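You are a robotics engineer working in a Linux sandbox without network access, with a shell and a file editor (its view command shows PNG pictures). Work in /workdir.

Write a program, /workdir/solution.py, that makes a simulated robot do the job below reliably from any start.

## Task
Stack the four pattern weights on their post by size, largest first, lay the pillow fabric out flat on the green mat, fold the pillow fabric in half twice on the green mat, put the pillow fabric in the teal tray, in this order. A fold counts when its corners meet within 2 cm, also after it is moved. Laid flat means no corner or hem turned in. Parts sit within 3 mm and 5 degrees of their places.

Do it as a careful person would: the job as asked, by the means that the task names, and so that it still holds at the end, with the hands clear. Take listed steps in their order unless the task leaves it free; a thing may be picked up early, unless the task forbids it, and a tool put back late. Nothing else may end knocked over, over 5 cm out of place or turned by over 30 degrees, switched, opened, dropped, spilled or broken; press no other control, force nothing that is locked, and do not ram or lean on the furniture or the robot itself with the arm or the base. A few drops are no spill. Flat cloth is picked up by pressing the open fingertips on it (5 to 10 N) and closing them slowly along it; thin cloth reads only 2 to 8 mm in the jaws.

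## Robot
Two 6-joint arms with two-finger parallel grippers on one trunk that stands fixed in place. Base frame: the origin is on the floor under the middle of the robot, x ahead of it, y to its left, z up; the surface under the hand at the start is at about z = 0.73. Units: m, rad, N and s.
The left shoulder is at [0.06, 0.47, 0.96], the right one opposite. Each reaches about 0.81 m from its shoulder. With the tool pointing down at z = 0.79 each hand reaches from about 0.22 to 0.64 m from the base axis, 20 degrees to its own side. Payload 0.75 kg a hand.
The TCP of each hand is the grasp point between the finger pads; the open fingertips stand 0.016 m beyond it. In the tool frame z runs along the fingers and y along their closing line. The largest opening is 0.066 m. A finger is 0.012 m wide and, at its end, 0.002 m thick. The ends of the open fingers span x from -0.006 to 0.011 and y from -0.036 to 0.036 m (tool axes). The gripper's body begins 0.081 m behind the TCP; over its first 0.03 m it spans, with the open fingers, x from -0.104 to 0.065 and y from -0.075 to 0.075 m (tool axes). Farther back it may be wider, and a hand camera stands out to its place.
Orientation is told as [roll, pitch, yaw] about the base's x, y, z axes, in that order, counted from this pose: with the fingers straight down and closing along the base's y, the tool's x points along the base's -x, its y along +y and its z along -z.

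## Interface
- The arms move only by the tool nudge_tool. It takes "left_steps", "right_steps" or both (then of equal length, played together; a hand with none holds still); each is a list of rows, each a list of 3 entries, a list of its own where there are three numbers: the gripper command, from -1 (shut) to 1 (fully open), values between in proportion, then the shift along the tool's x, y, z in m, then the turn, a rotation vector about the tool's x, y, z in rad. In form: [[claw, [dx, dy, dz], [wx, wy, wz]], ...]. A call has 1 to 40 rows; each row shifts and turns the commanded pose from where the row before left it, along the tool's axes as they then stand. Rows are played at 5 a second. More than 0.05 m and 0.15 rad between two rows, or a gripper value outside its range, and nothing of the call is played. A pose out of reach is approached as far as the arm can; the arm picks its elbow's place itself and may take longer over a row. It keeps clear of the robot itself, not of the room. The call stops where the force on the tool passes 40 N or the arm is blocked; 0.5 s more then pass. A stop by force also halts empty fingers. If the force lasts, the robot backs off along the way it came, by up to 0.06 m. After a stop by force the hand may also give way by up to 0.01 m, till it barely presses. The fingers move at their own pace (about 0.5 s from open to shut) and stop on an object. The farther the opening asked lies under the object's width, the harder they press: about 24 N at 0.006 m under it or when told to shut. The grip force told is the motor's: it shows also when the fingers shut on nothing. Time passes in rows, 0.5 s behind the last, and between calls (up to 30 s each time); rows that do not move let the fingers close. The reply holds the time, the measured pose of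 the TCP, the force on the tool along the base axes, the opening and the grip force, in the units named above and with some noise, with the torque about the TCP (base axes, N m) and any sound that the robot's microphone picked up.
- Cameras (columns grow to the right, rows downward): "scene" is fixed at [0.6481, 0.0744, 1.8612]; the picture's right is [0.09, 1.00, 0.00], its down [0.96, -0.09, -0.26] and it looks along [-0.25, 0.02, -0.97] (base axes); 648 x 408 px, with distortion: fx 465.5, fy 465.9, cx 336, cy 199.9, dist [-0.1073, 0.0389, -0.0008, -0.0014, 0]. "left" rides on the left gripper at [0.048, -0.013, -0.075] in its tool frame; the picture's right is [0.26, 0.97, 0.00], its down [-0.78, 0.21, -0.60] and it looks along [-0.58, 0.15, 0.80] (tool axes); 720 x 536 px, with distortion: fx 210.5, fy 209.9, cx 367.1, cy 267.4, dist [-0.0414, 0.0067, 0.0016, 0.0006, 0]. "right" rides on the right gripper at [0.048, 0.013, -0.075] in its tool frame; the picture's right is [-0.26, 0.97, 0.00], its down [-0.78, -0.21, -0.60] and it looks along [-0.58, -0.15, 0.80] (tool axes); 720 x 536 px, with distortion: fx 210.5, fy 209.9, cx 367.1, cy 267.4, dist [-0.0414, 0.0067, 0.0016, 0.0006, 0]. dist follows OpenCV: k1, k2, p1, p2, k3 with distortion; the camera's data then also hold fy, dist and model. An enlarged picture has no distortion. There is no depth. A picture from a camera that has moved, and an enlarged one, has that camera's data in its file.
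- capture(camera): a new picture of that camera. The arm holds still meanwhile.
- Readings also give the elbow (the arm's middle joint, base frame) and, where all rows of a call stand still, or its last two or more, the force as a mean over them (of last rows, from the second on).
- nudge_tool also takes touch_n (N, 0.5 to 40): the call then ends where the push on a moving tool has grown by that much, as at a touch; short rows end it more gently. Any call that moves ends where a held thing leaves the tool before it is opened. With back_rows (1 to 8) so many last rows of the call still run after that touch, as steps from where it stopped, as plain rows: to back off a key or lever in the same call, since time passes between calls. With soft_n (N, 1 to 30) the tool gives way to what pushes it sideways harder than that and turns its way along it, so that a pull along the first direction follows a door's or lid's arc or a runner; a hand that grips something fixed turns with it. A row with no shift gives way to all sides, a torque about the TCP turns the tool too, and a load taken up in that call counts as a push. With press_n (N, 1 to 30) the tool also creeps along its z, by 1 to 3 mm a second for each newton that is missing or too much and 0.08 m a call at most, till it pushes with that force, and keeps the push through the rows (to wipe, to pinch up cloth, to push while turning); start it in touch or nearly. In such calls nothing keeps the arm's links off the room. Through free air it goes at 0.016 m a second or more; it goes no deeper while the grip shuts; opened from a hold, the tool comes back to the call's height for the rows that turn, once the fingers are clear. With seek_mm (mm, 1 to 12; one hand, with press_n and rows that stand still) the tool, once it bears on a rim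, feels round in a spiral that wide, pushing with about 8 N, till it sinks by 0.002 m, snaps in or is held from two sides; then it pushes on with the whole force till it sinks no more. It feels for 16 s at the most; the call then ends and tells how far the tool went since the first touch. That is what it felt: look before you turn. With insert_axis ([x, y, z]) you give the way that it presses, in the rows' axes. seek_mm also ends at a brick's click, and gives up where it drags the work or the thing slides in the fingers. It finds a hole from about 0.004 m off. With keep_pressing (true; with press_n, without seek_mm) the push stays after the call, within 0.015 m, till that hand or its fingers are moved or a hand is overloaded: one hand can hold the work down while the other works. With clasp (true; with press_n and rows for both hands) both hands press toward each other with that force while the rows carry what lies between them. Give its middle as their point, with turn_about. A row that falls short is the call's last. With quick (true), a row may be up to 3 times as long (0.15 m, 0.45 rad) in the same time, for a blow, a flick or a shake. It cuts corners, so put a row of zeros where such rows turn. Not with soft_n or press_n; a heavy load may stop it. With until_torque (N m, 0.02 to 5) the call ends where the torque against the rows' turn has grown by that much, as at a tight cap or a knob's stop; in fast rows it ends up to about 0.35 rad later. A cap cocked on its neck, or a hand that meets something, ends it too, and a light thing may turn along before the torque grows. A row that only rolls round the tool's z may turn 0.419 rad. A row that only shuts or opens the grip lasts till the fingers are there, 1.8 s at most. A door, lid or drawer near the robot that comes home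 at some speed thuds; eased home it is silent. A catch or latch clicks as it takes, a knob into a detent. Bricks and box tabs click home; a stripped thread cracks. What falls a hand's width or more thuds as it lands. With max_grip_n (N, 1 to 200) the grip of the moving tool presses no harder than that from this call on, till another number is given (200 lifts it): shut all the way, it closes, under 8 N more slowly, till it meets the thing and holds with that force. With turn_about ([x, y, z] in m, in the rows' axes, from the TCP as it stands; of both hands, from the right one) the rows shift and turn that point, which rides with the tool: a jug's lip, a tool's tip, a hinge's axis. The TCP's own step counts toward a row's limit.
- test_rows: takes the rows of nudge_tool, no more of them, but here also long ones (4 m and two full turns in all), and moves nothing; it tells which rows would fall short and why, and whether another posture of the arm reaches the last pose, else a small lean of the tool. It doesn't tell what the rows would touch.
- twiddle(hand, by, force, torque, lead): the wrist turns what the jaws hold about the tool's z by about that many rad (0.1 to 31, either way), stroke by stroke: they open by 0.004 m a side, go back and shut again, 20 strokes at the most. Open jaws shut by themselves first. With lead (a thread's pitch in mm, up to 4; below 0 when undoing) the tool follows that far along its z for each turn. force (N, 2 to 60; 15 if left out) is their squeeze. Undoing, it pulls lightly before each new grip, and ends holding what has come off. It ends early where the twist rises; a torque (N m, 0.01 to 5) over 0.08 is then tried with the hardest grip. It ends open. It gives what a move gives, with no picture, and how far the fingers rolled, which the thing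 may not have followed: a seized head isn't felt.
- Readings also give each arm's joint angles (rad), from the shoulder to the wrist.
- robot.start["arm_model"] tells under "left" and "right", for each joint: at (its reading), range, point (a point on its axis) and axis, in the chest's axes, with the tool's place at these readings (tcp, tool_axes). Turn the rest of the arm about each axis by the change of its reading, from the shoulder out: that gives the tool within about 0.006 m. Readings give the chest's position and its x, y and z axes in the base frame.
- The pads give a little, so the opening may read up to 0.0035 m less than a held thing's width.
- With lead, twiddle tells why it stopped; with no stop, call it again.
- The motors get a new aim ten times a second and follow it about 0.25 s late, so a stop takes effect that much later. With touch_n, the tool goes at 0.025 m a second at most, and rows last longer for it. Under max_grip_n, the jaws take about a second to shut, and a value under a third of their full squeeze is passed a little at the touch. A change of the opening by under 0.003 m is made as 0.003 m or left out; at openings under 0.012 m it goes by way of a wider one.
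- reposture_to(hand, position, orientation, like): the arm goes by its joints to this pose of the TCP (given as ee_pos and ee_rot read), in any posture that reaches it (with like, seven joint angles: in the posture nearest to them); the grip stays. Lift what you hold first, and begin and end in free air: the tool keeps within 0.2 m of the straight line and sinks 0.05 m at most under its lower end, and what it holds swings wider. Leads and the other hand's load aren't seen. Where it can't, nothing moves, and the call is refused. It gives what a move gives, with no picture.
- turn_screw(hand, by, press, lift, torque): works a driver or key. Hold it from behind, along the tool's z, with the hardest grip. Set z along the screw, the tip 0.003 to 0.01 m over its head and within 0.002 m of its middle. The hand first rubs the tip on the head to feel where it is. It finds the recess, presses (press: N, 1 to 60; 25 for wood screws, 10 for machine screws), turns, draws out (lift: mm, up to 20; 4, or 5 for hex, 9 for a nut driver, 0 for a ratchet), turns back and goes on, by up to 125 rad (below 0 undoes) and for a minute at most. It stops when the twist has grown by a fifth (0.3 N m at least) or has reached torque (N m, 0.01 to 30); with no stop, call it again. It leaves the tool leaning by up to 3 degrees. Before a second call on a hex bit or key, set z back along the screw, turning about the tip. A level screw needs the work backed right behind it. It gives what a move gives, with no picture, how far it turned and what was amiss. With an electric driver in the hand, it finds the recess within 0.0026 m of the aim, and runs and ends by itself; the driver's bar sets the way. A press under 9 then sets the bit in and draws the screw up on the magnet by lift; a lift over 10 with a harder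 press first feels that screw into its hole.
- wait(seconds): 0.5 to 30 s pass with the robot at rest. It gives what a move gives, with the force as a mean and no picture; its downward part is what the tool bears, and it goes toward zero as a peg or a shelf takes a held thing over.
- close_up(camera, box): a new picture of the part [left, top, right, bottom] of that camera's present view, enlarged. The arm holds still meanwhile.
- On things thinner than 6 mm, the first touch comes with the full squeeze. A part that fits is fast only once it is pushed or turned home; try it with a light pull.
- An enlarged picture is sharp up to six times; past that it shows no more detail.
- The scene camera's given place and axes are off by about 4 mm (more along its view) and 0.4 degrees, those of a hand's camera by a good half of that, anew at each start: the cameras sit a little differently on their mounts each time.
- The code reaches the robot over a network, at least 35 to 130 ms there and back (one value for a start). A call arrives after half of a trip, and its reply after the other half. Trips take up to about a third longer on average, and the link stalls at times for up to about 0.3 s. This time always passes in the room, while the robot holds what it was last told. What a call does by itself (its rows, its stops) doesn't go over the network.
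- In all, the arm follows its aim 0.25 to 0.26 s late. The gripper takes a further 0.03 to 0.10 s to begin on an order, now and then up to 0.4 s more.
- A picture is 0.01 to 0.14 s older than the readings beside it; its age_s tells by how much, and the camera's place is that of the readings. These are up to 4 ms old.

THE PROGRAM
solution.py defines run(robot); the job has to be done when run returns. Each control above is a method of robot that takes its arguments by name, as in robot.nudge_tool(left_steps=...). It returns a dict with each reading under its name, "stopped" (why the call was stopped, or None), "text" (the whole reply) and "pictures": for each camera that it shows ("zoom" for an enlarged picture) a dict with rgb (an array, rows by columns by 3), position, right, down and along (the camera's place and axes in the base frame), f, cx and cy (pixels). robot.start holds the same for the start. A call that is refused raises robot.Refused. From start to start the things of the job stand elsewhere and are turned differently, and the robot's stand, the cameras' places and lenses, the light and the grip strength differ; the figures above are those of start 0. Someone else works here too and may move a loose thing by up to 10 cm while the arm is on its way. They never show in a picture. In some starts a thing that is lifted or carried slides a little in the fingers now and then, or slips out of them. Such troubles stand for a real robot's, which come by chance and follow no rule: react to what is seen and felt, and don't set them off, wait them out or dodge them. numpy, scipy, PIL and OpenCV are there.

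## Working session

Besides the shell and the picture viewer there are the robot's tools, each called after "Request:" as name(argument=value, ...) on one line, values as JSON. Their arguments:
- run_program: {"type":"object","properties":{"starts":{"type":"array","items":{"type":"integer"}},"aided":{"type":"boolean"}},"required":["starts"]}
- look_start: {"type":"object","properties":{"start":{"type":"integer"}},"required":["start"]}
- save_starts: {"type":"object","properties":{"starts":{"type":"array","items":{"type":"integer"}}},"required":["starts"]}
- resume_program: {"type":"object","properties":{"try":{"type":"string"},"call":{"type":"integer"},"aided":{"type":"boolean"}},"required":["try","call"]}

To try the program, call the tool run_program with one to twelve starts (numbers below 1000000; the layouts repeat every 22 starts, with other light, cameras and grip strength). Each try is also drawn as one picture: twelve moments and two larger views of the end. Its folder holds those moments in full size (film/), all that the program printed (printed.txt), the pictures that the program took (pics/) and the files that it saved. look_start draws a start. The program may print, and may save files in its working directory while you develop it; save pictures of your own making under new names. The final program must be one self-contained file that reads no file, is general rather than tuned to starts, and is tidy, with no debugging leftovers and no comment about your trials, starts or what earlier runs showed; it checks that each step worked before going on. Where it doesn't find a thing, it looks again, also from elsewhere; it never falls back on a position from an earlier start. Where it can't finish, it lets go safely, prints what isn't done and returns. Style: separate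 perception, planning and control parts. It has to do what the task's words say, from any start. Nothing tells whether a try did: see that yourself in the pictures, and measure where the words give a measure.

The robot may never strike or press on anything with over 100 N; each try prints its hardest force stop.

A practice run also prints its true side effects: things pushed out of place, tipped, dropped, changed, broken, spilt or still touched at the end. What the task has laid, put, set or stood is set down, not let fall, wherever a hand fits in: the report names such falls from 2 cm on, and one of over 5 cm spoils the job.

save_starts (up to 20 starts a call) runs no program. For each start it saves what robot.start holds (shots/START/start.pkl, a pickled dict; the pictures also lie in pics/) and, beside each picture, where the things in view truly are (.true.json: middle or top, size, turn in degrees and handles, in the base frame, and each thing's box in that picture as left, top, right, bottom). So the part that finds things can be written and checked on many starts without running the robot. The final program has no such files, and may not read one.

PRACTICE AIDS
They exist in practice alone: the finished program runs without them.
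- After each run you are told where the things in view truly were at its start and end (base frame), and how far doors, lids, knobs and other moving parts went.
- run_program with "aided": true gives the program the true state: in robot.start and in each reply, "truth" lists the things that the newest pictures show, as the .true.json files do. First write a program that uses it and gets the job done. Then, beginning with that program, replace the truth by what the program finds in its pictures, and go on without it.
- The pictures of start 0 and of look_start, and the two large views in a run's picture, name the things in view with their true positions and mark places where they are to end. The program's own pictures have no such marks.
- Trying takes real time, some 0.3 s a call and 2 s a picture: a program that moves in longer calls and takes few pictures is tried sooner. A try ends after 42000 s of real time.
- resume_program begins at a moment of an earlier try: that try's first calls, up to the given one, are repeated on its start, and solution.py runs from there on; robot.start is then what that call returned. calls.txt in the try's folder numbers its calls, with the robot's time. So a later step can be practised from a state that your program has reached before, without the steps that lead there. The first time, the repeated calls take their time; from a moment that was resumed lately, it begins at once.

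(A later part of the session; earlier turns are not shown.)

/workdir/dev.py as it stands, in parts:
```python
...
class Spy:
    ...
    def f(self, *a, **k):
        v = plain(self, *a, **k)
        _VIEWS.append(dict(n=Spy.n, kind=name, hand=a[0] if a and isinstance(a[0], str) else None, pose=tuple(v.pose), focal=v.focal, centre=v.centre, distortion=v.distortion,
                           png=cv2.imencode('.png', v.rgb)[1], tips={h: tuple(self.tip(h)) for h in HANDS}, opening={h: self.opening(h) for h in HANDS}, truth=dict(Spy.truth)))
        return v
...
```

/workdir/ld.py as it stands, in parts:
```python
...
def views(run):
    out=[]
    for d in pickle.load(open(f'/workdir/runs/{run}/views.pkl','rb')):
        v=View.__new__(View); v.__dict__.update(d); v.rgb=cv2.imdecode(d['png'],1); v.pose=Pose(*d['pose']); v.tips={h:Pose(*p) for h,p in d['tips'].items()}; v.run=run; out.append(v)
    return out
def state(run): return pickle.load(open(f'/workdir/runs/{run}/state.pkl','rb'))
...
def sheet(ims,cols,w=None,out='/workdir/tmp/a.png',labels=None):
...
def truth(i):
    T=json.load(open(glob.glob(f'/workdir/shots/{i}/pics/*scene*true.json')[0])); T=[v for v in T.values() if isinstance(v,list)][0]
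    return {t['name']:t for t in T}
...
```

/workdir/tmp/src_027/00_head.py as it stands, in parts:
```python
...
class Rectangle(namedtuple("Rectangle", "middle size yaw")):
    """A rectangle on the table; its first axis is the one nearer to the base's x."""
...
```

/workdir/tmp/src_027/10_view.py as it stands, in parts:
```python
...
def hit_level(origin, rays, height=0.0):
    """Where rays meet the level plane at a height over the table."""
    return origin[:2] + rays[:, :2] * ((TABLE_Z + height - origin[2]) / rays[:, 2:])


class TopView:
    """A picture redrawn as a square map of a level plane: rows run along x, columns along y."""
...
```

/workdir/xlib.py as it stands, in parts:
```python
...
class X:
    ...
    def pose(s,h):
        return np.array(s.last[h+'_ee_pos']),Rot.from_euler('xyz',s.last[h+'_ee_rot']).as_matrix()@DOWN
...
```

```bash
cd /workdir && cat src/55_hands.py src/75_fabric.py src/80_fold.py
```

```text
def travel(rig, poses, opening=None, rest=0):
    """Go over everything on the table to above the given poses."""
    paths = {}
    for hand, pose in poses.items():
        paths[hand] = [end if end.point[2] > TABLE_Z + TRAVEL_HEIGHT else Pose(above(end.point, TRAVEL_HEIGHT), end.axes)
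                       for end in (rig.goal(hand), pose)]
    return rig.move(paths, speed=0.23, jaws=None if opening is None else dict.fromkeys(poses, opening), rest=rest)


def carry(rig, table, facings, stations, speed=0.2, rest=0):
    """Lead the hands that hold the fabric through stations."""
    if not rig.move(plan_carry(rig.arms, table, facings, stations), speed, rest=rest):
        raise Mishap("a hand was stopped on its way")


def press_down(rig, hand, pose, push=PINCH_PUSH):
    """Set the fingertips down with a light push."""
    if length(rig.goal(hand).point - pose.point) > 0.02:
        rig.move({hand: raised(pose, 0.012)})
    pose = Pose(pose.point + np.clip(rig.goal(hand).point - rig.tip(hand).point, -0.006, 0.006), pose.axes)
    depth = push / 5000
    for _ in range(4):
        arrived = rig.move({hand: raised(pose, -depth)}, speed=0.06)
        where(rig, hand)  #dev
        lack = push - rig.push(hand)
        if not arrived or -0.7 * push < lack < 0.35 * push:
            return
        depth += lack / 3000


def pinch(rig, hand, pose):
    """Gather a pleat of the uppermost layer between the fingertips."""
    press_down(rig, hand, pose)
    rig.set_jaws({hand: FABRIC_GRIP})
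    rig.move({hand: raised(pose, 0.035)}, speed=0.1)
    log('PINCHED', hand, rig.opening(hand)); rig.hand_view(hand)  #dev


def scoop(rig, table, hand, hem, inward, bite):
    """Take all layers at a hem: the inner finger stays on them while the outer one slides up along the mat.

    Tells the pose of the grip."""
    pose, cost = plan_scoop(rig.arms[hand], table, hem, inward, bite)
    if cost > 20:
        raise Mishap("a hem is out of reach")
    opening = bite + SCOOP_RUN_UP
    travel(rig, {hand: pose}, opening)
    press_down(rig, hand, pose)
    shut = Pose(rig.goal(hand).point + np.r_[inward, -SCOOP_TILT] * opening / 2, pose.axes)
    rig.move({hand: shut}, speed=opening / 3.2, jaws={hand: FABRIC_GRIP})
    grip = Pose(rig.tip(hand).point, pose.axes)
    where(rig, hand); log('scoop cost', cost)  #dev
    rig.move({hand: raised(shut, 0.025)})
    log('PINCHED', hand, rig.opening(hand)); rig.hand_view(hand)  #dev
    return grip


def let_go(rig, hands, opening):
    """Open the jaws and draw the fingers straight up."""
    rig.set_jaws(dict.fromkeys(hands, opening))
    rig.move({hand: raised(rig.goal(hand), 0.07) for hand in hands})


def unpinch(rig, hands, opening=0.056):
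    """Set pinched pleats down and spread them out again with the opening fingers."""
    for hand in hands:
        press_down(rig, hand, Pose(above(rig.goal(hand).point, 0.002), rig.goal(hand).axes))
    rig.set_jaws(dict.fromkeys(hands, opening), rows=5)
    rig.move({hand: raised(rig.goal(hand), 0.07) for hand in hands})


def brush_off(rig, hands, stroke, opening=0.03):
    """Let go of a scooped hem and brush its pleat out flat."""
    rig.set_jaws(dict.fromkeys(hands, opening))
    ends = {hand: Pose(rig.goal(hand).point + np.r_[stroke, 0], rig.goal(hand).axes) for hand in hands}
    rig.move({hand: [end, raised(end, 0.07)] for hand, end in ends.items()}, speed=0.1)


def slide(rig, table, place, shift):
    """Shift the uppermost layer at a place under a light fingertip."""
    floor, inside = table.floor_at(place), table.vessels.get(table.vessel_at(place))
    options = {hand: max((hand_pose(arm, above(end, floor), None, table.obstacles, 0.012, 1.5, level=True, inside=inside)
                          for end in (place, place + shift)), key=lambda option: option[1])
               for hand, arm in rig.arms.items()}
    hand = min(HANDS, key=lambda option: options[option][1])
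    if options[hand][1] > 10:
        raise Mishap("a corner is out of reach")
    pose = Pose(above(place, floor + 0.004), options[hand][0].axes)
    travel(rig, {hand: pose}, 0.012)
    press_down(rig, hand, pose, push=5.0)
    end = rig.tip(hand).point[:2] + shift
    for _ in range(2):
        rig.move({hand: Pose(rig.goal(hand).point + np.r_[end - rig.tip(hand).point[:2], 0], pose.axes)}, speed=0.03)
        where(rig, hand)  #dev
    rig.move({hand: raised(Pose(rig.tip(hand).point, pose.axes), 0.04)}, speed=0.1)


def look_at_fabric(rig, table):
    """The fabric's silhouette, from an enlarged picture of wherever it lies."""
    for _ in range(3):
        extent = fabric_extent(rig.scene_view())
        if extent is not None:
            top = TopView(rig.scene_view(above(extent.grown(0.05).corners)), extent.middle,
                          length(extent.size) / 2 + 0.05, 0.001, table.floor_at(extent.middle) + 0.003)
            for patch in fabric_patches(top):
                fab(); log('   seen', round(top.area(patch), 4), Silhouette(top, patch).box)  #dev
                return Silhouette(top, patch)
    raise Mishap("the fabric is not to be seen")


def take_tip(rig, table, hand, tip, bite, later):
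    """Pinch a tip of the fabric after a close look at it; its middle line is to run in another direction later.

    Tells the angle from that line to the way that the hand faces."""
    arm, swing = rig.arms[hand], wrapped(bearing(later) - bearing(tip.inward))
    pose, cost = plan_bite(arm, table, tip, bite, swing)
    if cost > 10:
        raise Mishap("a tip of the fabric is out of reach")
    if not travel(rig, {hand: pose}, bite.opening):
        raise Mishap("a hand was stopped on its way")
    if not table.vessel_at(tip.place):
        closer, cost = plan_bite(arm, table, tip_near(rig.hand_view(hand), tip) or tip, bite, swing)
        log('closer', (1000 * (closer.point - pose.point)).round(), round(cost, 2))  #dev
        pose = closer if cost < 10 else pose
    pinch(rig, hand, pose)
    return bearing(facing_of(pose)) - bearing(tip.inward)


def span_of(rig):
    return float(length(rig.goal("left").point - rig.goal("right").point))


def hang_from(rig, hand, place):
    """Lift the fabric clear of everything by one hand, and bring it over a place."""
    arm, start = rig.arms[hand], rig.goal(hand)
    rig.move({hand: [reaching(arm, np.maximum(start.point, above(start.point, 0.15)), facing_of(start)),
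                     reaching(arm, above(arm.within(start.point, 0.58), 0.56)),
                     reaching(arm, above(arm.within(place, 0.7), 0.55))]}, speed=0.24, rest=2)


def trail(rig, hand, stations):
    """Trail the fabric from the other hand's side across the mat; stations tell the way gone and the height."""
    hang_from(rig, hand, np.array([0.42, -0.15 * SIDE[hand]]))
    first = rig.goal(hand).point[:2]
    rig.move({hand: [reaching(rig.arms[hand], above(first + (0.0, SIDE[hand] * way), height)) for way, height in stations]})


def set_down(rig, table):
    """Lay whatever fabric the hands hold on the mat, and let go of it."""
    hands = [hand for hand in HANDS if rig.jaws[hand] <= FABRIC_GRIP]
    if len(hands) == 2:
        stations = [held_across(table.mat, -0.05, np.clip(span_of(rig), 0.22, 0.34), height) for height in (0.2, 0.02)]
        rig.move(plan_carry(rig.arms, table, {hand: facing_of(rig.goal(hand)) for hand in HANDS}, stations))
    elif hands:
        park(rig, [OTHER[hands[0]]])
        trail(rig, hands[0], [(0.0, 0.42), (0.3, 0.1), (0.32, 0.02)])
    if hands:
        let_go(rig, hands, 0.05)


def hold_out(rig, table, spot, skews, way, stations):
    """Carry the held edge of the fabric through stations, as it is to be laid down going ahead (1) or back (-1)."""
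    ahead, across = spot.axes.T
    facings = {hand: heading(bearing(-way * ahead - SIDE[hand] * across) + skews[hand]) for hand in HANDS}
    carry(rig, table, facings, [held_across(spot, *station) for station in stations], 0.15, rest=2)
    fab()  #dev


def sight_hanging_tip(rig, hand, twist):
    """Turn the hanging fabric, bring its lowest tip to the height of a level hand, and find it; None if it is gone."""
    arm, holder = rig.arms[hand], rig.arms[OTHER[hand]]
    top = rig.goal(OTHER[hand]).point
    region = Rectangle(top[:2], np.full(2, 0.22), bearing(arm.outward(top)))
    rig.move({hand: side_pose(arm, above(top, 0.28), 0.2)}, jaws={hand: FULL_OPENING})
    tip = hanging_tip([rig.hand_view(hand)], region._replace(size=region.size * [0, 1]), (0.01, 0.42))
    if tip is None:
        return None
    rise = min(TABLE_Z + 0.15 - tip[2], TABLE_Z + 0.63 - top[2])
    height = tip[2] + rise - TABLE_Z
    facing = heading(bearing(holder.outward(top)) + twist)
    rig.move({OTHER[hand]: reaching(holder, top + rise * UP, facing)}, rest=2)
    views = []
    for aside in (-0.13, 0.22, 0.03):
        rig.move({hand: side_pose(arm, above(top, height + 0.05), 0.15, SIDE[hand] * aside)}, rest=1)
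        views.append(rig.hand_view(hand, np.concatenate([above(region.grown(-0.03).corners, height + way)
                                                         for way in (-0.05, 0.04)])))
    return hanging_tip(views, region, (max(height - 0.06, 0.08), height + 0.05))


def take_hanging_corner(rig, hand):
    """Take the lowest corner of the fabric that hangs from the other hand; tells the way from grip to grip."""
    arm, holder = rig.arms[hand], OTHER[hand]
    clear = side_pose(arm, above(rig.goal(holder).point, 0.28), 0.2)
    rig.swing(hand, clear)
    for twist in (0.0, 0.7, -0.7):
        tip = sight_hanging_tip(rig, hand, twist)
        log('NOTE tip', tip_error(rig, hand, tip))  #dev
        if tip is None:
            continue
        grip = tip + 0.022 * UP
        rig.move({hand: [side_pose(arm, grip, back) for back in (0.09, 0.03)]})
        rig.hand_view(hand)  #dev
        rig.steer(hand, side_pose(arm, grip, -0.016))
        rig.set_jaws({hand: AIR_GRIP}, rows=3)
        log('PINCHED', hand, rig.opening(hand))  #dev
        if rig.opening(hand) > AIR_GRIP + 0.0003:
            chord, grip = span_of(rig), grip + 0.05 * UP
            aslant = grip + (chord - 0.04) * unit([0, SIDE[holder], 1])
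            rig.move({hand: side_pose(arm, grip), holder: reaching(rig.arms[holder], aslant, facing_of(rig.goal(holder)))})
            rig.swing(hand, side_pose(arm, grip + 0.02 * UP, lean=0.4))
            return chord
        rig.set_jaws({hand: FULL_OPENING})
        rig.move({hand: side_pose(arm, grip, 0.12)})
    rig.swing(hand, side_pose(arm, clear.point, lean=0.3))
    raise Mishap("no corner of the fabric hangs free")


def unfurl(rig, table, spot, mover, tip):
    """Open a heap out. One hand keeps the corner that hangs lowest; the fabric is then trailed over the mat
    so that the other hand can take the next corner, till they have a long hem between them."""
    keeper = OTHER[mover]
    ahead, across = np.eye(2)
    take_tip(rig, table, mover, tip, HEAP_BITE, tip.inward)
    hang_from(rig, mover, np.array([0.44, 0.03 * SIDE[mover]]))
    chord, drop = take_hanging_corner(rig, keeper), 0.37
    skews = {keeper: 0.0, mover: bearing(facing_of(rig.goal(mover))) + SIDE[mover] * np.pi / 2}
    lane = Rectangle(np.array([0.3, spot.middle[1] / 2]), None, 0.0)
    for _ in range(3):
        span = np.clip(chord - 0.012, 0.24, 0.42)
        hold_out(rig, table, lane, skews, 0, [(0.12, span - 0.01, drop + 0.03), (0.0, span, drop + 0.03)])
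        hold_out(rig, table, lane, skews, 0, [(0.0, span, drop), (0.31, span, drop - 0.28)])
        carry(rig, table, {mover: facing_of(rig.goal(mover))}, [{mover: above(rig.goal(mover).point, 0.04)}])
        let_go(rig, [mover], 0.04)
        park(rig, [mover])
        corner = next_corner(rig.arms[mover], table, look_at_fabric(rig, table), rig.goal(keeper).point)
        if corner is None:
            break
        chord = length(above(corner.place) - rig.goal(keeper).point)
        log('NOTE', held_corners(rig), f'{chord:.3f}', which_corner(corner))  #dev
        skews[mover] = take_tip(rig, table, mover, corner, hem_bite(mover, -1), ahead - SIDE[mover] * across)
        if 0.31 < chord < FABRIC_SIZE[1]:
            lay_out(rig, table, spot, skews, -1, HEM_SPAN + 0.015)
            return
        chord, drop = chord - 0.03, 0.43 if chord < 0.31 else 0.37
        lane = lane._replace(middle=np.array([0.3, 0.05 * SIDE[mover]]))
    raise Mishap("the fabric shows no long hem")


def trail_out(rig, table, spot, skews, way, stations, free):
    """Hang the fabric up by the long hem in the hands and lower it through stations, over again if need be,
    till its free hem, the far (1) or the near (-1) one, lies open on the mat. Tells its silhouette then."""
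    carry(rig, table, {hand: facing_of(rig.goal(hand)) for hand in HANDS},
          [{hand: above(rig.goal(hand).point, 0.14) for hand in HANDS}])
    for _ in range(3):
        hold_out(rig, table, spot, skews, way, [(0.0, stations[0][1] - 0.005, 0.38), stations[0]])
        hold_out(rig, table, spot, skews, way, stations[1:])
        seen = look_at_fabric(rig, table)
        log('NOTE dis', round(seen.disorder(free), 2), *map(which_corner, seen.hem(free).values()))  #dev
        if not seen.disorder(free):
            break
    return seen


def lay_out(rig, table, spot, skews, way, span=HEM_SPAN):
    """Lay the fabric on its spot by the long hem in the hands, going ahead (1) or back (-1)."""
    trail_out(rig, table, spot, skews, way, [(way * (0.14 - short), span, height) for short, height in landing(0.3, 0.012)], -way)
    unpinch(rig, HANDS)


def take_hem(rig, table, spot, seen, way):
    """Take the far (1) or the near (-1) hem by both its ends; tells the skew of each grip."""
    ahead, across = spot.axes.T
    skews = {}
    for hand, corner in seen.hem(way).items():
        skews[hand] = take_tip(rig, table, hand, corner, hem_bite(hand, way), -way * ahead - SIDE[hand] * across)
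        if len(skews) == 1:
            slack = rig.goal(hand)
            rig.move({hand: Pose(slack.point - 0.03 * SIDE[hand] * np.r_[across, 0], slack.axes)})
    return skews


def spread_out(rig, table, tried):
    """Get the fabric to lie flat on the mat, from whatever state it is in; tells its silhouette."""
    way = 1
    for _ in range(8):
        park(rig)
        survey(rig, table)
        seen, spot = look_at_fabric(rig, table), plan_spot(table)
        gaps(); log('NOTE', [round(np.degrees(seen.bluntness(c))) for c in seen.corners()], round(1000 * seen.deepest_dent()), round(1000 * table.mat.depth(seen.rim).min()))  #dev
        if seen.is_flat() and table.mat.depth(seen.rim).min() > -0.003:
            return seen
        if Spy.t > KEEP.get('limit', 1e9): raise StepFailed('time')  #dev
        if seen.area > 0.09 and max(seen.sides()[1::2]) > 0.36:
            way = min((-1, 1), key=lambda option: seen.disorder(option) + 0.05 * (option == way))
            log('NOTE relay', way)  #dev
            lay_out(rig, table, spot, take_hem(rig, table, spot, seen, way), way)
        else:
            hand, tip = plan_heap_grip(rig.arms, table, seen, tried)
            tried.append(tip.place)
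            unfurl(rig, table, spot, hand, tip)
    raise Mishap("the fabric does not lie flat")


def fold_lengthwise(rig, table, seen):
    """Hang the fabric by its near hem, lay the far hem down where the near one was, and lower the held hem on it.

    The fabric is not cut square, so at one end the upper corner falls short. Tells the hand on that side."""
    spot = plan_spot(table)
    falls_out = {hand: min(SIDE[hand] * seen.skew() + 0.003, 0.002) for hand in HANDS}
    skews = take_hem(rig, table, spot, seen, -1)
    lower = trail_out(rig, table, spot, skews, -1, [(way, HEM_SPAN, height) for way, height in (
        (-0.16, 0.345), (-0.16, 0.315), (-0.045, 0.235), (0.06, 0.16), (0.09, 0.12))], -1)
    if lower.disorder(-1):
        raise Mishap("the lower hem does not lie open")
    right, left = (corner.place for corner in lower.hem(-1).values())
    across = unit(left - right)
    ahead = -leftward(across)
    ends = {hand: corner.place + falls_out[hand] * unit(SIDE[hand] * FABRIC_SIZE[1] * across - FABRIC_SIZE[0] * ahead)
            + 0.011 * ahead - 0.037 * SIDE[hand] * across for hand, corner in lower.hem(-1).items()}
    facings = {hand: heading(bearing(ahead - SIDE[hand] * across) + skews[hand]) for hand in HANDS}
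    log('NOTE out', [round(1000 * falls_out[h]) for h in HANDS[::-1]]); mark()  #dev
    carry(rig, table, facings, [{hand: above(ends[hand] + short * ahead, height) for hand in HANDS}
                                for short, height in ((0.085, 0.09), (0.02, 0.04), (0.0, 0.014))], 0.12)
    [rig.hand_view(h) for h in HANDS]; moved()  #dev
    unpinch(rig, HANDS)
    return min(HANDS, key=falls_out.get)


def fold_across(rig, table, seen, hand, inset=0.055):
    """Lay the strip's end on one hand's side on the other end."""
    bite = 0.036
    reach = FABRIC_SIZE[1] / 2 - bite
    corners = seen.hem(-1)
    way = unit(corners[OTHER[hand]].place - corners[hand].place)
    ahead = SIDE[hand] * leftward(way)
    grip = scoop(rig, table, hand, seen.nearest(corners[hand].place + inset * ahead), way, bite)
    facings, (beyond, inset) = {hand: facing_of(grip)}, np.array([way, ahead]) @ (grip.point[:2] - corners[hand].place)
    crease = grip.point[:2] - way * np.clip(0.173 - SIDE[hand] * grip.point[1], -0.1, 0.03)
    carry(rig, table, facings, [{hand: above(crease, reach + extra)} for extra in (0.055, 0.015)], 0.15, rest=1)
    lower = look_at_fabric(rig, table)
    corner = lower.tip_toward(way - ahead).place
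    swing = wrapped(bearing(corner - lower.nearest(corner - 0.14 * way)) - bearing(corners[OTHER[hand]].place - seen.nearest(corners[OTHER[hand]].place - 0.14 * way)))
    log('NOTE', hand, f'beyond {beyond:.3f} inset {inset:.3f} swing {swing:.2f}'); mark(); rig.hand_view(hand); cg('up')  #dev
    if length(corner - crease - FABRIC_SIZE[1] / 2 * way + inset * ahead) > 0.08:
        raise Mishap("the strip has not followed the hand")
    way, facing = heading(np.array([bearing(way), bearing(facings[hand])]) + np.clip(swing, -0.2, 0.2))
    end = corner + (inset - 0.003) * SIDE[hand] * leftward(way) - (beyond - 0.005) * way
    axes = reaching(rig.arms[hand], above(end + 0.03 * way, 0.03), facing).axes
    rig.move({hand: [Pose(above(end - short * way, height), axes)
                     for short, height in ((0.47 * reach, 0.62 * reach), (0.015, 0.034), (0.0, 0.017))]}, 0.12)
    where(rig, hand); rig.hand_view(hand); moved()  #dev
    brush_off(rig, [hand], 0.03 * way)


def put_in_tray(rig, table, seen, side, inset=0.055):
    """Carry the packet by its open edge, the left (1) or the right (-1) one, so that no layer hangs loose,
    and lay it in the tray."""
    bite = 0.038
    ahead, across = seen.box.axes.T
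    corner = seen.tip_toward(side * across - ahead).place
    grip = scoop(rig, table, "left", seen.nearest(corner + inset * ahead), -side * across, bite)
    tray = table.vessels["teal tray"].outline
    way = side * tray.axes[:, 1]
    end = tray.place(((grip.point[:2] - seen.middle) @ ahead, side * 0.075))
    drop = FABRIC_SIZE[1] / 2 - bite
    carry(rig, table, {"left": facing_of(grip)}, [{"left": above(grip.point[:2] - 0.06 * side * across, drop + 0.09)}], 0.15)
    rig.hand_view('left'); cg('hang')  #dev
    facings = {"left": heading(bearing(facing_of(grip)) + tray.yaw - seen.box.yaw)}
    carry(rig, table, facings, [{"left": above(end - (drop + 0.005) * way, drop + 0.09)}], 0.15, rest=3)
    carry(rig, table, facings, [{"left": above(end - short * way, height)} for short, height in (
        (drop + 0.005, drop + 0.015), (0.75 * drop, 0.82 * drop), (0.02, 0.042), (0.0, 0.02))], 0.1)
    rig.hand_view('left'); cg('down'); where(rig, 'left')  #dev
    brush_off(rig, ["left"], 0.015 * way)
```

```bash
cd /workdir && cat src/35_reach.py src/50_rig.py && cat dev.py e22.py
```

```text
def hand_shape(opening):
    """Points on the outside of a hand, from the point between its fingertips, in tool axes."""
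    halves = [(0.005 + 0.38 * back, opening / 2 + 0.002 + 0.42 * back, back) for back in np.linspace(0, 0.063, 8)]
    halves += [(0.022, 0.076, 0.09), (0.022, 0.05, 0.09), (0.0, 0.076, 0.09), (0.035, 0.035, 0.19)]
    points = [(a * x, b * y, -back) for x, y, back in halves for a, b in product((-1, 1), repeat=2)]
    camera_and_mount = [(0.04, 0.089), (0.06, 0.089), (-0.075, 0.122), (-0.105, 0.11), (-0.118, 0.135)]
    return np.array(points + [(x, y, -back) for x, back in camera_and_mount for y in (-0.024, 0, 0.024)])


def clearance(obstacles, points, inside=None):
    """How far points lie from the nearest obstacle; the one given as `inside` is hollow."""
    least = np.full(points.shape[:-1], 1.0)
    for obstacle in obstacles:
        aside = obstacle.outline.depth(points) * (1 if obstacle is inside else -1)
        least = np.minimum(least, np.maximum(aside, points[..., 2] - TABLE_Z - obstacle.height))
    return least


def hand_pose(arm, point, facing=None, obstacles=(), opening=0.0, twist=0.0, level=False, inside=None, lean=(0, 0)):
    """The pose that gets the fingertips to a point clear of obstacles, as upright and as nearly
    facing a given way as can be; also what that costs, which is over 10 if it cannot be done.

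    twist: how far the hand may be turned from that way.  level: both fingertips at one height.
    lean: the way that the fingers had best point, as long as their angle from upright."""
    outward = arm.outward(point)
    wanted = bearing(outward if facing is None else facing)
    leans = np.arange(-0.6, 1.5, 0.06)
    turns, ahead, aside = (part.ravel() for part in np.meshgrid(
        np.linspace(-twist, twist, 1 + 2 * int(twist / 0.1)), leans, [0.0] if level else np.linspace(-0.48, 0.48, 9)))
    toward = heading(wanted + turns) if level else outward[None]
    toward = toward * np.where(toward @ outward < 0, -1, 1)[:, None]
    tilts = ahead[:, None] * toward[:, ::-1] * [1, -1] + aside[:, None] * toward
    axes = (Rotation.from_rotvec(np.c_[tilts, np.zeros(len(tilts))])
            * Rotation.from_rotvec((wanted + turns)[:, None] * UP)).as_matrix() @ TOOL_DOWN
    shape = hand_shape(opening)
    body = point + shape @ axes.transpose(0, 2, 1)
    over_table = (body[..., 2] - TABLE_Z)[:, shape[:, 2] < -0.05].min(1)
    gap = np.minimum(clearance(obstacles, body, inside).min(1), over_table)
    short = arm.overreach(point, axes)
    cost = (turns ** 2 + length(tilts + leftward(lean)) ** 2 + 6000 * np.maximum(0.018 - gap, 0) ** 2
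            + 10 * (gap < 0) + (short > 0) * (20 + 1000 * short))
    best = np.argmin(cost)
    return Pose(np.asarray(point, float), axes[best]), cost[best]


def reaching(arm, point, facing=None):
    """An easy pose in free air."""
    return hand_pose(arm, point, facing)[0]


def side_pose(arm, point, back=0.0, aside=0.0, lean=1.4):
    """A nearly level hand in line with its arm, some way back from a point and swung aside about the shoulder."""
    outward = heading(bearing(arm.outward(point)) + aside)
    place = arm.shoulder[:2] + (length(point[:2] - arm.shoulder[:2]) - back) * outward
    return Pose(np.r_[place, point[2]], hand_axes(outward, lean))


def facing_of(pose):
    """The way that a hand would face if it were stood upright."""
    return unit(leftward(-pose.axes[:2, 1]) - pose.axes[:2, 0])


def raised(pose, height):
    return Pose(pose.point + height * UP, pose.axes)


# ========================================================================= control

class Rig:
    """The robot, moved by true fingertip poses and seen through calibrated cameras."""

    ROWS_A_SECOND = 5
    ROWS_A_CALL = 40
    # Friction leaves each joint about this far behind its command (rad), and weight this far beyond.
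    LAG = np.array([0.003, 0.010, 0.008, 0.002, 0.003, 0.004])
    DROOP = np.array([0.0, 0.010, 0.008, 0.0, 0.0, 0.0])

    def __init__(self, robot):
        self.robot = robot
        self.reading = start = robot.start
        chest = Pose(np.array(start["chest position"]), np.array(start["chest axes"]).T)
        self.arms = {hand: ArmModel(start["arm_model"][hand], chest) for hand in HANDS}
        self.cameras = {name: View(start["pictures"][name]) for name in ("scene", *HANDS)}
        self.scene = self.cameras["scene"]
        self.command = {hand: self.read_pose(hand) for hand in HANDS}
        self.aim = {hand: self.angles(hand) for hand in HANDS}
        self.lead = {hand: np.zeros(6) for hand in HANDS}
        self.jaws = {hand: FULL_OPENING for hand in HANDS}
        self.adrift = set(HANDS)
        for hand, arm in self.arms.items():
            tool, camera = self.read_pose(hand), self.cameras[hand].pose
            arm.mount = Pose((camera.point - tool.point) @ tool.axes - FINGERTIP, tool.axes.T @ camera.axes)

    # ---- readings

    def read_pose(self, hand):
        axes = Rotation.from_euler("xyz", self.reading[hand + "_ee_rot"]).as_matrix() @ TOOL_DOWN
        return Pose(np.array(self.reading[hand + "_ee_pos"]), axes)

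    def angles(self, hand):
        """The joint angles, refined by the pose reading, which has more digits."""
        arm = self.arms[hand]
        told = np.array(self.reading[hand + "_joint angles"])[arm.JOINTS]
        refined, miss = arm.solve(self.read_pose(hand), told, arm.read_pose, ease=0.0)
        return refined if miss < 3e-4 else told

    def tip(self, hand):
        return self.arms[hand].tip_pose(self.angles(hand))

    def goal(self, hand):
        """The fingertip pose last asked for."""
        return self.arms[hand].tip_pose(self.aim[hand])

    def opening(self, hand):
        return self.reading[hand + "_opening"]

    def holds(self, hand):
        return self.jaws[hand] < self.opening(hand) - 0.0012

    def push(self, hand):
        """How hard the hand bears down."""
        return self.reading[hand + "_wrist_force"][2]

    # ---- cameras

    def view(self, camera, around):
        """A camera's whole picture, or an enlarged one of the part around some points."""
        if around is None:
            view = View(self.robot.capture(camera=camera)["pictures"][camera])
        else:
            box = self.cameras[camera].box_around(around)
            view = View(self.robot.close_up(camera=camera, box=box)["pictures"]["zoom"])
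        view.pose = self.cameras[camera].pose
        return view

    def hand_view(self, hand, around=None):
        self.cameras[hand].pose = self.arms[hand].camera_pose(self.angles(hand))
        return self.view(hand, around)

    def scene_view(self, around=None):
        return self.view("scene", around)

    # ---- motion

    def move(self, paths, speed=0.2, jaws=None, rest=0, **options):
        """Lead the fingertips of one or both hands through poses, in step; False if stopped on the way."""
        arms = [self.arms[hand] for hand in paths]
        rows = [np.array([self.aim[hand] for hand in paths])]
        for goals in zip(*([path] if isinstance(path, Pose) else path for path in paths.values())):
            rows.extend(plan_leg(arms, rows[-1], goals, speed / self.ROWS_A_SECOND))
        return self.follow(dict(zip(paths, np.swapaxes(rows[1:] + rows[-1:] * rest, 0, 1))), jaws, **options)

    def steer(self, hand, pose, speed=0.06):
        """Move to a pose, aiming past it by as much as the hand has missed its last goal."""
        goal, tip = self.goal(hand), self.tip(hand)
        miss = np.clip(goal.point - tip.point, -0.006, 0.006)
        return self.move({hand: Pose(pose.point + miss, pose.axes)}, speed)

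    def set_jaws(self, jaws, rows=1, rest=0, **options):
        """Open or shut the jaws, evenly over some rows, with the arms still."""
        return self.play({hand: [self.command[hand]] * (rows + rest) for hand in jaws}, jaws, rows, **options)

    def follow(self, tracks, jaws=None, **options):
        """Play joint tracks, commanding each joint ahead of its aim by what friction holds it back."""
        for hand in sorted(self.adrift.intersection(tracks)):
            if self.goal(hand).point[2] > TABLE_Z + 0.025:
                self.anchor(hand, self.aim[hand])
        commands = {hand: [] for hand in tracks}
        for hand, track in tracks.items():
            for angles in track:
                self.lead[hand] = np.clip(self.lead[hand] + 3 * (angles - self.aim[hand]), -self.LAG, self.LAG)
                self.aim[hand] = angles
                commands[hand].append(self.arms[hand].read_pose(angles + self.lead[hand] - self.DROOP))
        return self.play(commands, jaws or {}, **options)

    def swing(self, hand, pose):
        """Go to a pose in free air by the joints: rows cannot lead the wrist through its straight posture."""
        if not self.anchor(hand, self.arms[hand].solve(pose, self.aim[hand] * [1, 1, 1, 0, 1, 0])[0]):
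            raise Mishap("an arm cannot take its posture")

    def anchor(self, hand, angles):
        """Set an arm's command outright. Rows are relative to it, and it is unknown at first and after a stop."""
        pose = self.arms[hand].read_pose(angles - self.DROOP)
        orientation = Rotation.from_matrix(pose.axes @ TOOL_DOWN).as_euler("xyz")
        try:
            self.reading = self.robot.reposture_to(hand=hand, position=pose.point.tolist(),
                                                   orientation=orientation.tolist(),
                                                   like=np.insert(angles, 2, 0.0).tolist())
        except self.robot.Refused:
            log('NOTE REFUSED', traceback.format_exc()[-200:].strip().splitlines()[-1])  #dev
            return False
        self.command[hand], self.aim[hand] = pose, angles
        self.adrift.discard(hand)
        return True

    def play(self, commands, jaws, jaw_rows=None, **options):
        """Go through commanded TCP poses; False if stopped by force or by the end of the reach.

        Soft things that settle in the jaws also end a call, so the rest is then played on."""
        total = len(next(iter(commands.values())))
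        widths = {hand: np.interp(np.arange(total) + 1, [0, jaw_rows or total],
                                  [self.jaws[hand], jaws.get(hand, self.jaws[hand])]) for hand in commands}
        self.jaws.update(jaws)
        done = 0
        while done < total:
            rows, origins = self.rows_for(commands, widths, done)
            self.reading = self.robot.nudge_tool(**rows, **options)
            if not self.reading["stopped"] and "out of reach" not in self.reading["text"]:
                done = origins[-1] + 1
                continue
            log('STOP', self.reading["stopped"])  #dev
            self.adrift.update(HANDS)
            settled = re.search(r"row (\d+).*left the tool", self.reading["text"])
            for hand in commands if settled else HANDS:
                self.command[hand] = self.arms[hand].read_pose(self.angles(hand) - self.DROOP)
            if not settled:
                for hand in HANDS:
                    self.aim[hand], self.lead[hand] = self.angles(hand), np.zeros(6)
                return False
            done = origins[min(int(settled[1]), len(origins)) - 1]
        return True

    def rows_for(self, commands, widths, first):
        """The rows of one call, from a given pose on, and the pose that each row leads toward."""
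        rows, origins = {hand + "_steps": [] for hand in commands}, []
        for index in range(first, len(next(iter(commands.values())))):
            legs = {hand: (self.command[hand], poses[index]) for hand, poses in commands.items()}
            parts = 1 + int(max(max(length(end.point - begin.point) / 0.0495,
                                    length(turn_vector(begin.axes.T @ end.axes)) / 0.149)
                                for begin, end in legs.values()))
            if len(origins) + parts > self.ROWS_A_CALL:
                break
            origins += [index] * parts
            for (hand, leg), part in product(legs.items(), range(1, parts + 1)):
                last, pose = self.command[hand], blend(*leg, part / parts)
                rows[hand + "_steps"].append([float(np.clip(2 * widths[hand][index] / FULL_OPENING - 1, -1, 1)),
                                              ((pose.point - last.point) @ last.axes).round(7).tolist(),
                                              turn_vector(last.axes.T @ pose.axes).round(7).tolist()])
                self.command[hand] = pose
        return rows, origins




# ---------------------------------------------------------------- development hooks
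import pickle, time, base64, zlib, traceback
np.set_printoptions(precision=4, suppress=True, linewidth=220)
_LOG = open('log.txt', 'w'); _VIEWS = []; _T0 = time.time()
def log(*a): print(f'[{Spy.n} {Spy.t:.0f}s {time.time()-_T0:.0f}r]', *a, file=_LOG, flush=True)
class Spy:
    n = 0; t = 0.; truth = {}; rig = None; states = {}
    def __init__(s, robot): s._r = robot; s.start = robot.start; s.Refused = robot.Refused; Spy.truth = {t['name']: t for t in robot.start.get('truth', [])}
    def __getattr__(s, name):
        def call(**kw):
            Spy.n += 1
            r = getattr(s._r, name)(**kw); Spy.t = r.get('t', Spy.t)
            Spy.truth.update({t['name']: t for t in r.get('truth', [])})
            extra = [l for l in r['text'].split('\n') if not l.startswith(('t:', 'left_', 'right_', 'chest', 'left joints', 'right joints', 'taken', 'stops so far')) and 'of its own' not in l]
            if extra: log('   >>', name, extra)
            if Spy.rig is not None:
                d = {k: v for k, v in Spy.rig.__dict__.items() if k in ('command', 'aim', 'lead', 'jaws', 'reading', 'adrift')}
                if 't' in r: d['reading'] = r
                d['reading'] = {k: v for k, v in d['reading'].items() if k not in ('pictures', 'truth', 'text', 'arm_model')}
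                d['command'] = {h: tuple(p) for h, p in d['command'].items()}
                Spy.states[Spy.n] = pickle.dumps(d)
            return r
        return call
def _spy_view(name):
    plain = getattr(Rig, name)
    def f(self, *a, **k):
        v = plain(self, *a, **k)
        _VIEWS.append(dict(n=Spy.n, kind=name, hand=a[0] if a and isinstance(a[0], str) else None, pose=tuple(v.pose), focal=v.focal, centre=v.centre, distortion=v.distortion,
                           png=cv2.imencode('.png', v.rgb)[1], tips={h: tuple(self.tip(h)) for h in HANDS}, opening={h: self.opening(h) for h in HANDS}, truth=dict(Spy.truth)))
        return v
    setattr(Rig, name, f)
_spy_view('hand_view'); _spy_view('scene_view')
_plain_init = Rig.__init__
def _init(self, robot): _plain_init(self, robot); Spy.rig = self
Rig.__init__ = _init
def where(rig, *hands):
    for h in hands or HANDS:
        t, g = rig.tip(h), rig.goal(h)
        log('  ', h, t.point, 'err', (1000 * (t.point - g.point)).round(1), np.degrees(turn_vector(t.axes @ g.axes.T)).round(1), 'F', rig.reading[h + '_wrist_force'], 'o', rig.opening(h), 'q', rig.angles(h).round(2))
def fab():
    f = Spy.truth.get('pillow fabric')
    if f: log('   fabric', f['own_corners'], 'open', f['lies_open'], 'top', f['top_z'], {k: v for k, v in f.items() if k not in ('name', 'corners', 'own_corners', 'lies_open', 'top_z', 'centre')}); return np.array(f['own_corners'])
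def off_truth(name, p):
    name = {0.058: 'large', 0.05: 'medium', 0.042: 'small', 0.034: 'tiny'}[name] + ' pattern weight' if not isinstance(name, str) else {'basket': 'remnant basket', 'weight tray': 'pattern weight tray'}.get(name, name)
    if name in Spy.truth and 'off' in KEEP: return 'off', (1000 * (p - KEEP['off'][:2] - Spy.truth[name]['centre'][:2])).round(1).tolist(), Spy.truth[name]['centre'][2]
KEEP = {}
def restore(robot):
    D = pickle.loads(zlib.decompress(base64.b64decode(STATE)))
    key = lambda r: np.r_[r['t'], r['left_ee_pos'], r['right_ee_pos']]
    d = min(D, key=lambda d: np.abs(key(pickle.loads(d['state'])['reading']) - key(robot.start)).sum()); Spy.which = D.index(d) if 0 else [x is d for x in D].index(True)
    log('resumed', d['name'], d['n'], key(pickle.loads(d['state'])['reading']) - key(robot.start))
    real = robot.start; robot.start = d['start']
    for p in robot.start['pictures'].values(): p['rgb'] = np.zeros(p['rgb'], np.uint8)
    rig = Rig(robot); rig.__dict__.update(pickle.loads(d['state'])); rig.command = {h: Pose(*p) for h, p in rig.command.items()}
    for h in HANDS: rig.arms[h].errors = d['errors'][h]
    rig.scene.pose = Pose(*d['scene']); Spy.n = d['n']; KEEP.update(d['keep'])
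    return rig, Rectangle(*KEEP['mat'])
def run(robot):
    spy = Spy(robot)
    try: main(spy)
    except BaseException: log(traceback.format_exc()); print(traceback.format_exc()[-600:])
    rig = Spy.rig; st = dict(spy.start); st['pictures'] = {c: {**p, 'rgb': p['rgb'].shape} for c, p in st['pictures'].items()}
    pickle.dump(dict(start=st, states=Spy.states, errors={h: rig.arms[h].errors for h in HANDS}, scene=tuple(rig.scene.pose), keep=KEEP), open('state.pkl', 'wb'))
    pickle.dump(_VIEWS, open('views.pkl', 'wb')); log('end')
FOCALS=[465,328,323,335,377,316,358,452,301,287,336,358,420,373,321,294,409,330,454,510,494,323]
def variant(rig, starts):
    return int(np.argmin([abs(FOCALS[s] + 0.5 - rig.scene.focal[0]) for s in starts]))
def true_obstacles():
    out = []; off = KEEP['off'][:2]
    for name, size, h in (('teal tray', None, 0.04), ('remnant basket', None, 0.06), ('pattern weight tray', None, 0.012), ('weight post', 0.088, 0.012), ('weight post', 0.05, 0.084)):
        t = Spy.truth.get(name)
        if t: out.append(Obstacle(Rectangle.around(Rectangle(np.array(t['centre'][:2]) + off, np.array([size, size] if size else t['size'][:2]), 0 if size else np.radians(t['yaw'])).corners), h))
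        else: log('no truth of', name)
    return out
def gaps():
    if not Spy.truth: return
    C = np.array(Spy.truth['pillow fabric']['own_corners']); D = 1000 * length(C[:, None] - C[None]); log('   GAPS', [int(D[a, b]) for a, b in ((0, 1), (1, 2), (2, 3), (3, 0), (0, 2), (1, 3))])

def held_corners(rig):
    if not Spy.truth: return ''
    C=np.array(Spy.truth['pillow fabric']['own_corners'])+KEEP['off']
    return ' '.join(f"{h[0]}{np.argmin(d)}:{1000*d.min():.0f}" for h in HANDS for d in [length(C-rig.tip(h).point)])
def tip_error(rig,h,tip):
    if not Spy.truth: return tip
    C=np.array(Spy.truth['pillow fabric']['own_corners'])+KEEP['off']; k=np.argmin(C[:,2]); top=rig.tip(OTHER[h]).point
    return str((1000*(top[2]-C[:,2])).round().astype(int).tolist()).replace(' ','')+('None' if tip is None else str((1000*(tip-C[k])@turn(bearing(rig.arms[h].outward(top))*UP)).round().astype(int).tolist()).replace(' ',''))
def which_corner(tip):
    if not Spy.truth: return ''
    d=length(TC()-tip.place); return f'c{np.argmin(d)}:{1000*d.min():.0f}'
def TC(): return np.array(Spy.truth['pillow fabric']['own_corners'])[:,:2]+KEEP['off'][:2]
def cg(tag=''):
    if not Spy.truth: return
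    C=np.array(Spy.truth['pillow fabric']['own_corners']); C=1000*(C-[0,0,.73]); D=length(C[:,None]-C[None])
    if D.max()>200: k=1+np.argmin(D[0,1:]); a,b=[i for i in (1,2,3) if i!=k]; out=[np.r_[(C[j]-C[i])[:2],C[j,2]].round().astype(int).tolist() for p in sorted([(0,k),(a,b)],key=lambda p:C[p[0],1]) for i,j in [sorted(p,key=lambda i:C[i,2])]]
    else: C=C[np.argsort(C[:,2])]; out=[int(D.max())]+(C-[*C[0,:2],0])[1:].round().astype(int).tolist()
    log('NOTE',tag+str(out).replace(' ',''))
def mark():
    if Spy.truth: C=np.array(Spy.truth['pillow fabric']['own_corners']); k=sorted(np.argsort(C[:,2])[:2],key=lambda i:C[i,1]); KEEP['mark']=(k,C[k,:2])
def moved():
    if Spy.truth: k,B=KEEP['mark']; log('NOTE mv'+str((1000*(np.array(Spy.truth['pillow fabric']['own_corners'])[k,:2]-B)).round().astype(int).tolist()).replace(' ',''))
STARTS=[0,1,2,3,4,5,8,7,10,13,16,18]
def main(robot):
    rig=Rig(robot); table=Table(calibrate(rig)); v=variant(rig,STARTS); tried=[]; KEEP['limit']=330
    while Spy.t<330:
        try:
            seen=spread_out(rig,table,tried); log('NOTE FLAT',round(Spy.t))
            hand=fold_lengthwise(rig,table,seen); park(rig); seen=look_at_fabric(rig,table); moved(); cg('F1'); peek(rig,seen)
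            fold_across(rig,table,seen,hand); park(rig); survey(rig,table); seen=look_at_fabric(rig,table); moved(); cg('F2'); peek(rig,seen)
            put_in_tray(rig,table,seen,-SIDE[hand]); park(rig); look_at_fabric(rig,table); cg('END'); break
        except Mishap as e:
            log('NOTE MISHAP',e); set_down(rig,table)
def peek(rig,seen):
    C=seen.hem(-1)
    for h,c in C.items():
        if length(TC()-c.place).min()<0.05: rig.scene_view(above(Rectangle(c.place,np.full(2,0.2),0.).corners))
```

```bash
cd /workdir && cat tmp/t3.py && cat ld.py && cat pick.py && cat summ.py && grep -n "fabric \[" runs/027_start0/log.txt | sed -n '1,40p' | cut -c1-220 | awk 'NR%3==0'
```

```text
import sys; sys.path.insert(0,'/workdir')
from ld import *
# t3.py NNN cols width start:first-last ...  (zoom top views only)
ims=[];lab=[]; w=int(sys.argv[3]); reach=float(os.environ.get('R',0.3))
for a in sys.argv[4:]:
    s,rg=a.split(':'); a,b=map(int,rg.split('-')); r=f'{sys.argv[1]}_start{s}'; mat=Rectangle(*state(r)['keep']['mat'])
    for v in views(r):
        if v.kind=='scene_view' and v.focal[0]>560 and a<=v.n<=b:
            t=TopView(v,mat.middle,reach,2*reach/w); im=t.rgb.copy(); f=v.truth.get('pillow fabric')
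            if f:
                off=mat.middle-v.truth['green mat']['top'][:2]
                for k,c in enumerate(f['own_corners']):
                    c=np.array(c)+np.r_[off,0]; p=hit_level(v.pose.point,(c-v.pose.point)[None])[0]
                    q=tuple(int(x) for x in ((p-t.origin)/t.step)[::-1]); cv2.circle(im,q,3,(0,0,255),-1); cv2.putText(im,f'{k}:{1000*(c[2]-.73):.0f}',(q[0]+4,q[1]),0,0.45,(0,255,255),1,cv2.LINE_AA)
            ims.append(im[int(w*.1):int(w*.9)]); lab.append(f'{s}:{v.n}')
sheet(ims,int(sys.argv[2]),labels=lab)
import os; os.environ['OMP_NUM_THREADS']='1'
import pickle, glob, json, sys, time
from core import *
from PIL import Image
np.set_printoptions(precision=4,suppress=True,linewidth=220)
def views(run):
    out=[]
    for d in pickle.load(open(f'/workdir/runs/{run}/views.pkl','rb')):
        v=View.__new__(View); v.__dict__.update(d); v.rgb=cv2.imdecode(d['png'],1); v.pose=Pose(*d['pose']); v.tips={h:Pose(*p) for h,p in d['tips'].items()}; v.run=run; out.append(v)
    return out
def state(run): return pickle.load(open(f'/workdir/runs/{run}/state.pkl','rb'))
def runs(pat): return sorted([os.path.basename(r) for r in glob.glob('/workdir/runs/'+pat) if os.path.exists(r+'/views.pkl')],key=lambda r:(r.split('_')[0],int(r.split('start')[1].split('_')[0])))
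def start(i): return pickle.load(open(f'/workdir/shots/{i}/start.pkl','rb'))
def sheet(ims,cols,w=None,out='/workdir/tmp/a.png',labels=None):
    ims=[np.uint8(i*255) if i.dtype==bool else i for i in ims]
    ims=[np.ascontiguousarray(np.dstack([i]*3) if i.ndim==2 else i) for i in ims]
    if w: ims=[cv2.resize(i,(w,int(i.shape[0]*w/i.shape[1])),interpolation=cv2.INTER_AREA if w<i.shape[1] else cv2.INTER_CUBIC) for i in ims]
    H=max(i.shape[0] for i in ims); W=max(i.shape[1] for i in ims); M=np.zeros((H*((len(ims)+cols-1)//cols),W*cols,3),np.uint8)
    for k,i in enumerate(ims):
        i=i.copy()
        if labels:
            for c,t in (((0,0,0),3),((255,255,0),1)): cv2.putText(i,str(labels[k]),(3,14),0,0.45,c,t,cv2.LINE_AA)
        M[H*(k//cols):H*(k//cols)+i.shape[0],W*(k%cols):W*(k%cols)+i.shape[1]]=i
    Image.fromarray(M).save(out)
def truth(i):
    T=json.load(open(glob.glob(f'/workdir/shots/{i}/pics/*scene*true.json')[0])); T=[v for v in T.values() if isinstance(v,list)][0]
    return {t['name']:t for t in T}
def rig0(i):
    class R: pass
    r=R(); r.start=start(i); return Rig(r)
import sys; sys.path.insert(0,'/workdir')
from ld import *
def pick(run,items,cols,w,reach=0.27):
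    ims=[];lab=[]
    for it in items:
        s,ns=it.split(':'); r=f'{run}_start{s}'; V=views(r); mat=Rectangle(*state(r)['keep']['mat'])
        for n in ns.split(','):
            a,b=(n.split('-')*2)[:2] if '-' not in n else n.split('-')
            for v in V:
                if int(a)<=v.n<=int(b):
                    if v.kind=='scene_view':
                        f=v.truth.get('pillow fabric')
                        t=TopView(v,f['centre'] if f else mat.middle,reach,reach/320); im=t.rgb.copy()
                        if f:
                            off=mat.middle-v.truth['green mat']['top'][:2]
                            for k,c in enumerate(f['own_corners']):
                                c=np.array(c)+np.r_[off,0]; p=hit_level(v.pose.point,(c-v.pose.point)[None])[0]
                                q=tuple(int(x) for x in ((p-t.origin)/t.step)[::-1]); cv2.circle(im,q,3,(0,0,255),-1); cv2.putText(im,str(k),(q[0]+5,q[1]),0,0.7,(0,255,255),2)
                        im=im[60:-60]
                    else: im=v.rgb[8:528,40:680]
                    ims.append(im); lab.append(f'{s}:{v.n} {v.hand or ""}')
    sheet(ims,cols,w,labels=lab)
if __name__=='__main__': pick(sys.argv[1],sys.argv[3:],int(sys.argv[2]),1920//int(sys.argv[2]),float(os.environ.get('R',0.27)))
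import sys,re; sys.path.insert(0,'/workdir')
from ld import runs
for r in runs(sys.argv[1]):
    out=[]
    for l in open(f'/workdir/runs/{r}/log.txt'):
        if m:=re.search(r'PINCHED (.)\w+ (\S+)',l): out.append(f'{m[1].upper()}{1000*float(m[2]):.1f}')
        elif m:=re.search(r'^\[(\d+).* seen (\S+)',l): out.append(f'[{m[1]}:{m[2]}]')
        elif m:=re.search(r'GAPS (.*)',l): out.append(m[1].replace(' ',''))
        elif m:=re.search(r'NOTE (.*)',l): out.append('{'+m[1]+'}')
        elif m:=re.search(r'^\[(\d+).*>>.*?(left the tool|out of reach|blocked|force)',l): out.append(f'!{m[1]}{m[2]}')
        elif re.match(r'\w*(Error|Failed|Refused)',l): out.append(l.strip()[:80])
    print(r[4:],*out)
59:[66 80s 224r]    fabric [[0.604, -0.124, 0.843], [0.4, 0.176, 0.731], [0.521, 0.195, 0.732], [0.608, -0.017, 0.733]] open 0.37 top 0.849 {}
69:[84 110s 329r]    fabric [[0.328, -0.119, 0.774], [0.311, 0.254, 0.73], [0.621, 0.303, 0.731], [0.603, -0.137, 0.731]] open 0.93 top 0.774 {}
93:[114 149s 433r]    fabric [[0.241, -0.165, 0.798], [0.231, 0.265, 0.808], [0.269, 0.243, 1.055], [0.255, -0.107, 1.045]] open 0.18 top 1.084 {}
106:[127 164s 484r]    fabric [[0.318, -0.174, 0.735], [0.31, 0.262, 0.731], [0.621, 0.275, 0.731], [0.6, -0.092, 0.731]] open 0.99 top 0.743 {}
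119:[147 198s 581r]    fabric [[0.311, -0.128, 0.737], [0.326, 0.233, 0.73], [0.624, 0.29, 0.731], [0.606, -0.131, 0.731]] open 0.96 top 0.754 {}
126:[152 210s 633r]    fabric [[0.311, -0.129, 0.738], [0.321, 0.231, 0.73], [0.626, 0.287, 0.731], [0.605, -0.134, 0.731]] open 0.96 top 0.757 {}
131:[158 223s 679r]    fabric [[0.308, -0.131, 0.737], [0.325, 0.232, 0.73], [0.626, 0.285, 0.731], [0.603, -0.135, 0.731]] open 0.97 top 0.756 {}
159:[191 275s 874r]    fabric [[0.316, -0.187, 0.734], [0.325, 0.235, 0.731], [0.617, 0.242, 0.731], [0.593, -0.117, 0.731]] open 0.94 top 0.752 {}
164:[195 286s 918r]    fabric [[0.318, -0.187, 0.735], [0.326, 0.233, 0.731], [0.613, 0.244, 0.731], [0.595, -0.118, 0.731]] open 0.94 top 0.753 {}
169:[199 298s 965r]    fabric [[0.317, -0.186, 0.735], [0.329, 0.236, 0.731], [0.614, 0.243, 0.74], [0.595, -0.119, 0.731]] open 0.96 top 0.754 {}
196:[232 338s 1079r]    fabric [[0.673, -0.095, 1.05], [0.692, 0.221, 1.055], [0.705, 0.292, 0.791], [0.665, -0.112, 0.794]] open 0.13 top 1.079 {}
201:[236 350s 1120r]    fabric [[0.675, -0.095, 1.049], [0.69, 0.219, 1.054], [0.722, 0.291, 0.785], [0.666, -0.113, 0.792]] open 0.12 top 1.076 {}
206:[240 361s 1161r]    fabric [[0.673, -0.095, 1.051], [0.689, 0.217, 1.052], [0.703, 0.29, 0.784], [0.669, -0.115, 0.792]] open 0.13 top 1.076 {}
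```

```bash
cd /workdir && cat > tmp/cc.py <<'E'
import sys; sys.path.insert(0,'/workdir')
from ld import *
# cc.py NNN start:n,n ...   corner close-ups of zoomed scene views
ims=[];lab=[]; reach=float(os.environ.get('R',0.05)); w=int(os.environ.get('W',240))
for a in sys.argv[2:]:
    s,ns=a.split(':'); r=f'{sys.argv[1]}_start{s}'; mat=Rectangle(*state(r)['keep']['mat']); V={v.n:v for v in views(r)}
    for n in ns.split(','):
        n,_,ks=n.partition('/'); v=V[int(n)]; f=v.truth['pillow fabric']; off=mat.middle-v.truth['green mat']['top'][:2]
        for k,c in enumerate(f['own_corners']):
            if ks and str(k) not in ks: continue
            c=np.array(c)+np.r_[off,0]; t=TopView(v,c[:2],reach,2*reach/w); im=t.rgb.copy()
            p=hit_level(v.pose.point,(c-v.pose.point)[None])[0]; q=tuple(int(x) for x in ((p-t.origin)/t.step)[::-1]); cv2.circle(im,q,3,(0,0,255),1)
            ims.append(im); lab.append(f'{s}:{v.n} c{k} z{1000*(c[2]-.73):.0f} {f["lies_open"]}')
sheet(ims,1920//w,labels=lab)
E
python tmp/cc.py 027 0:95,127,168,252 13:96,145,178,276 4:95,138 18:104,224
```

```text
(no output)
```

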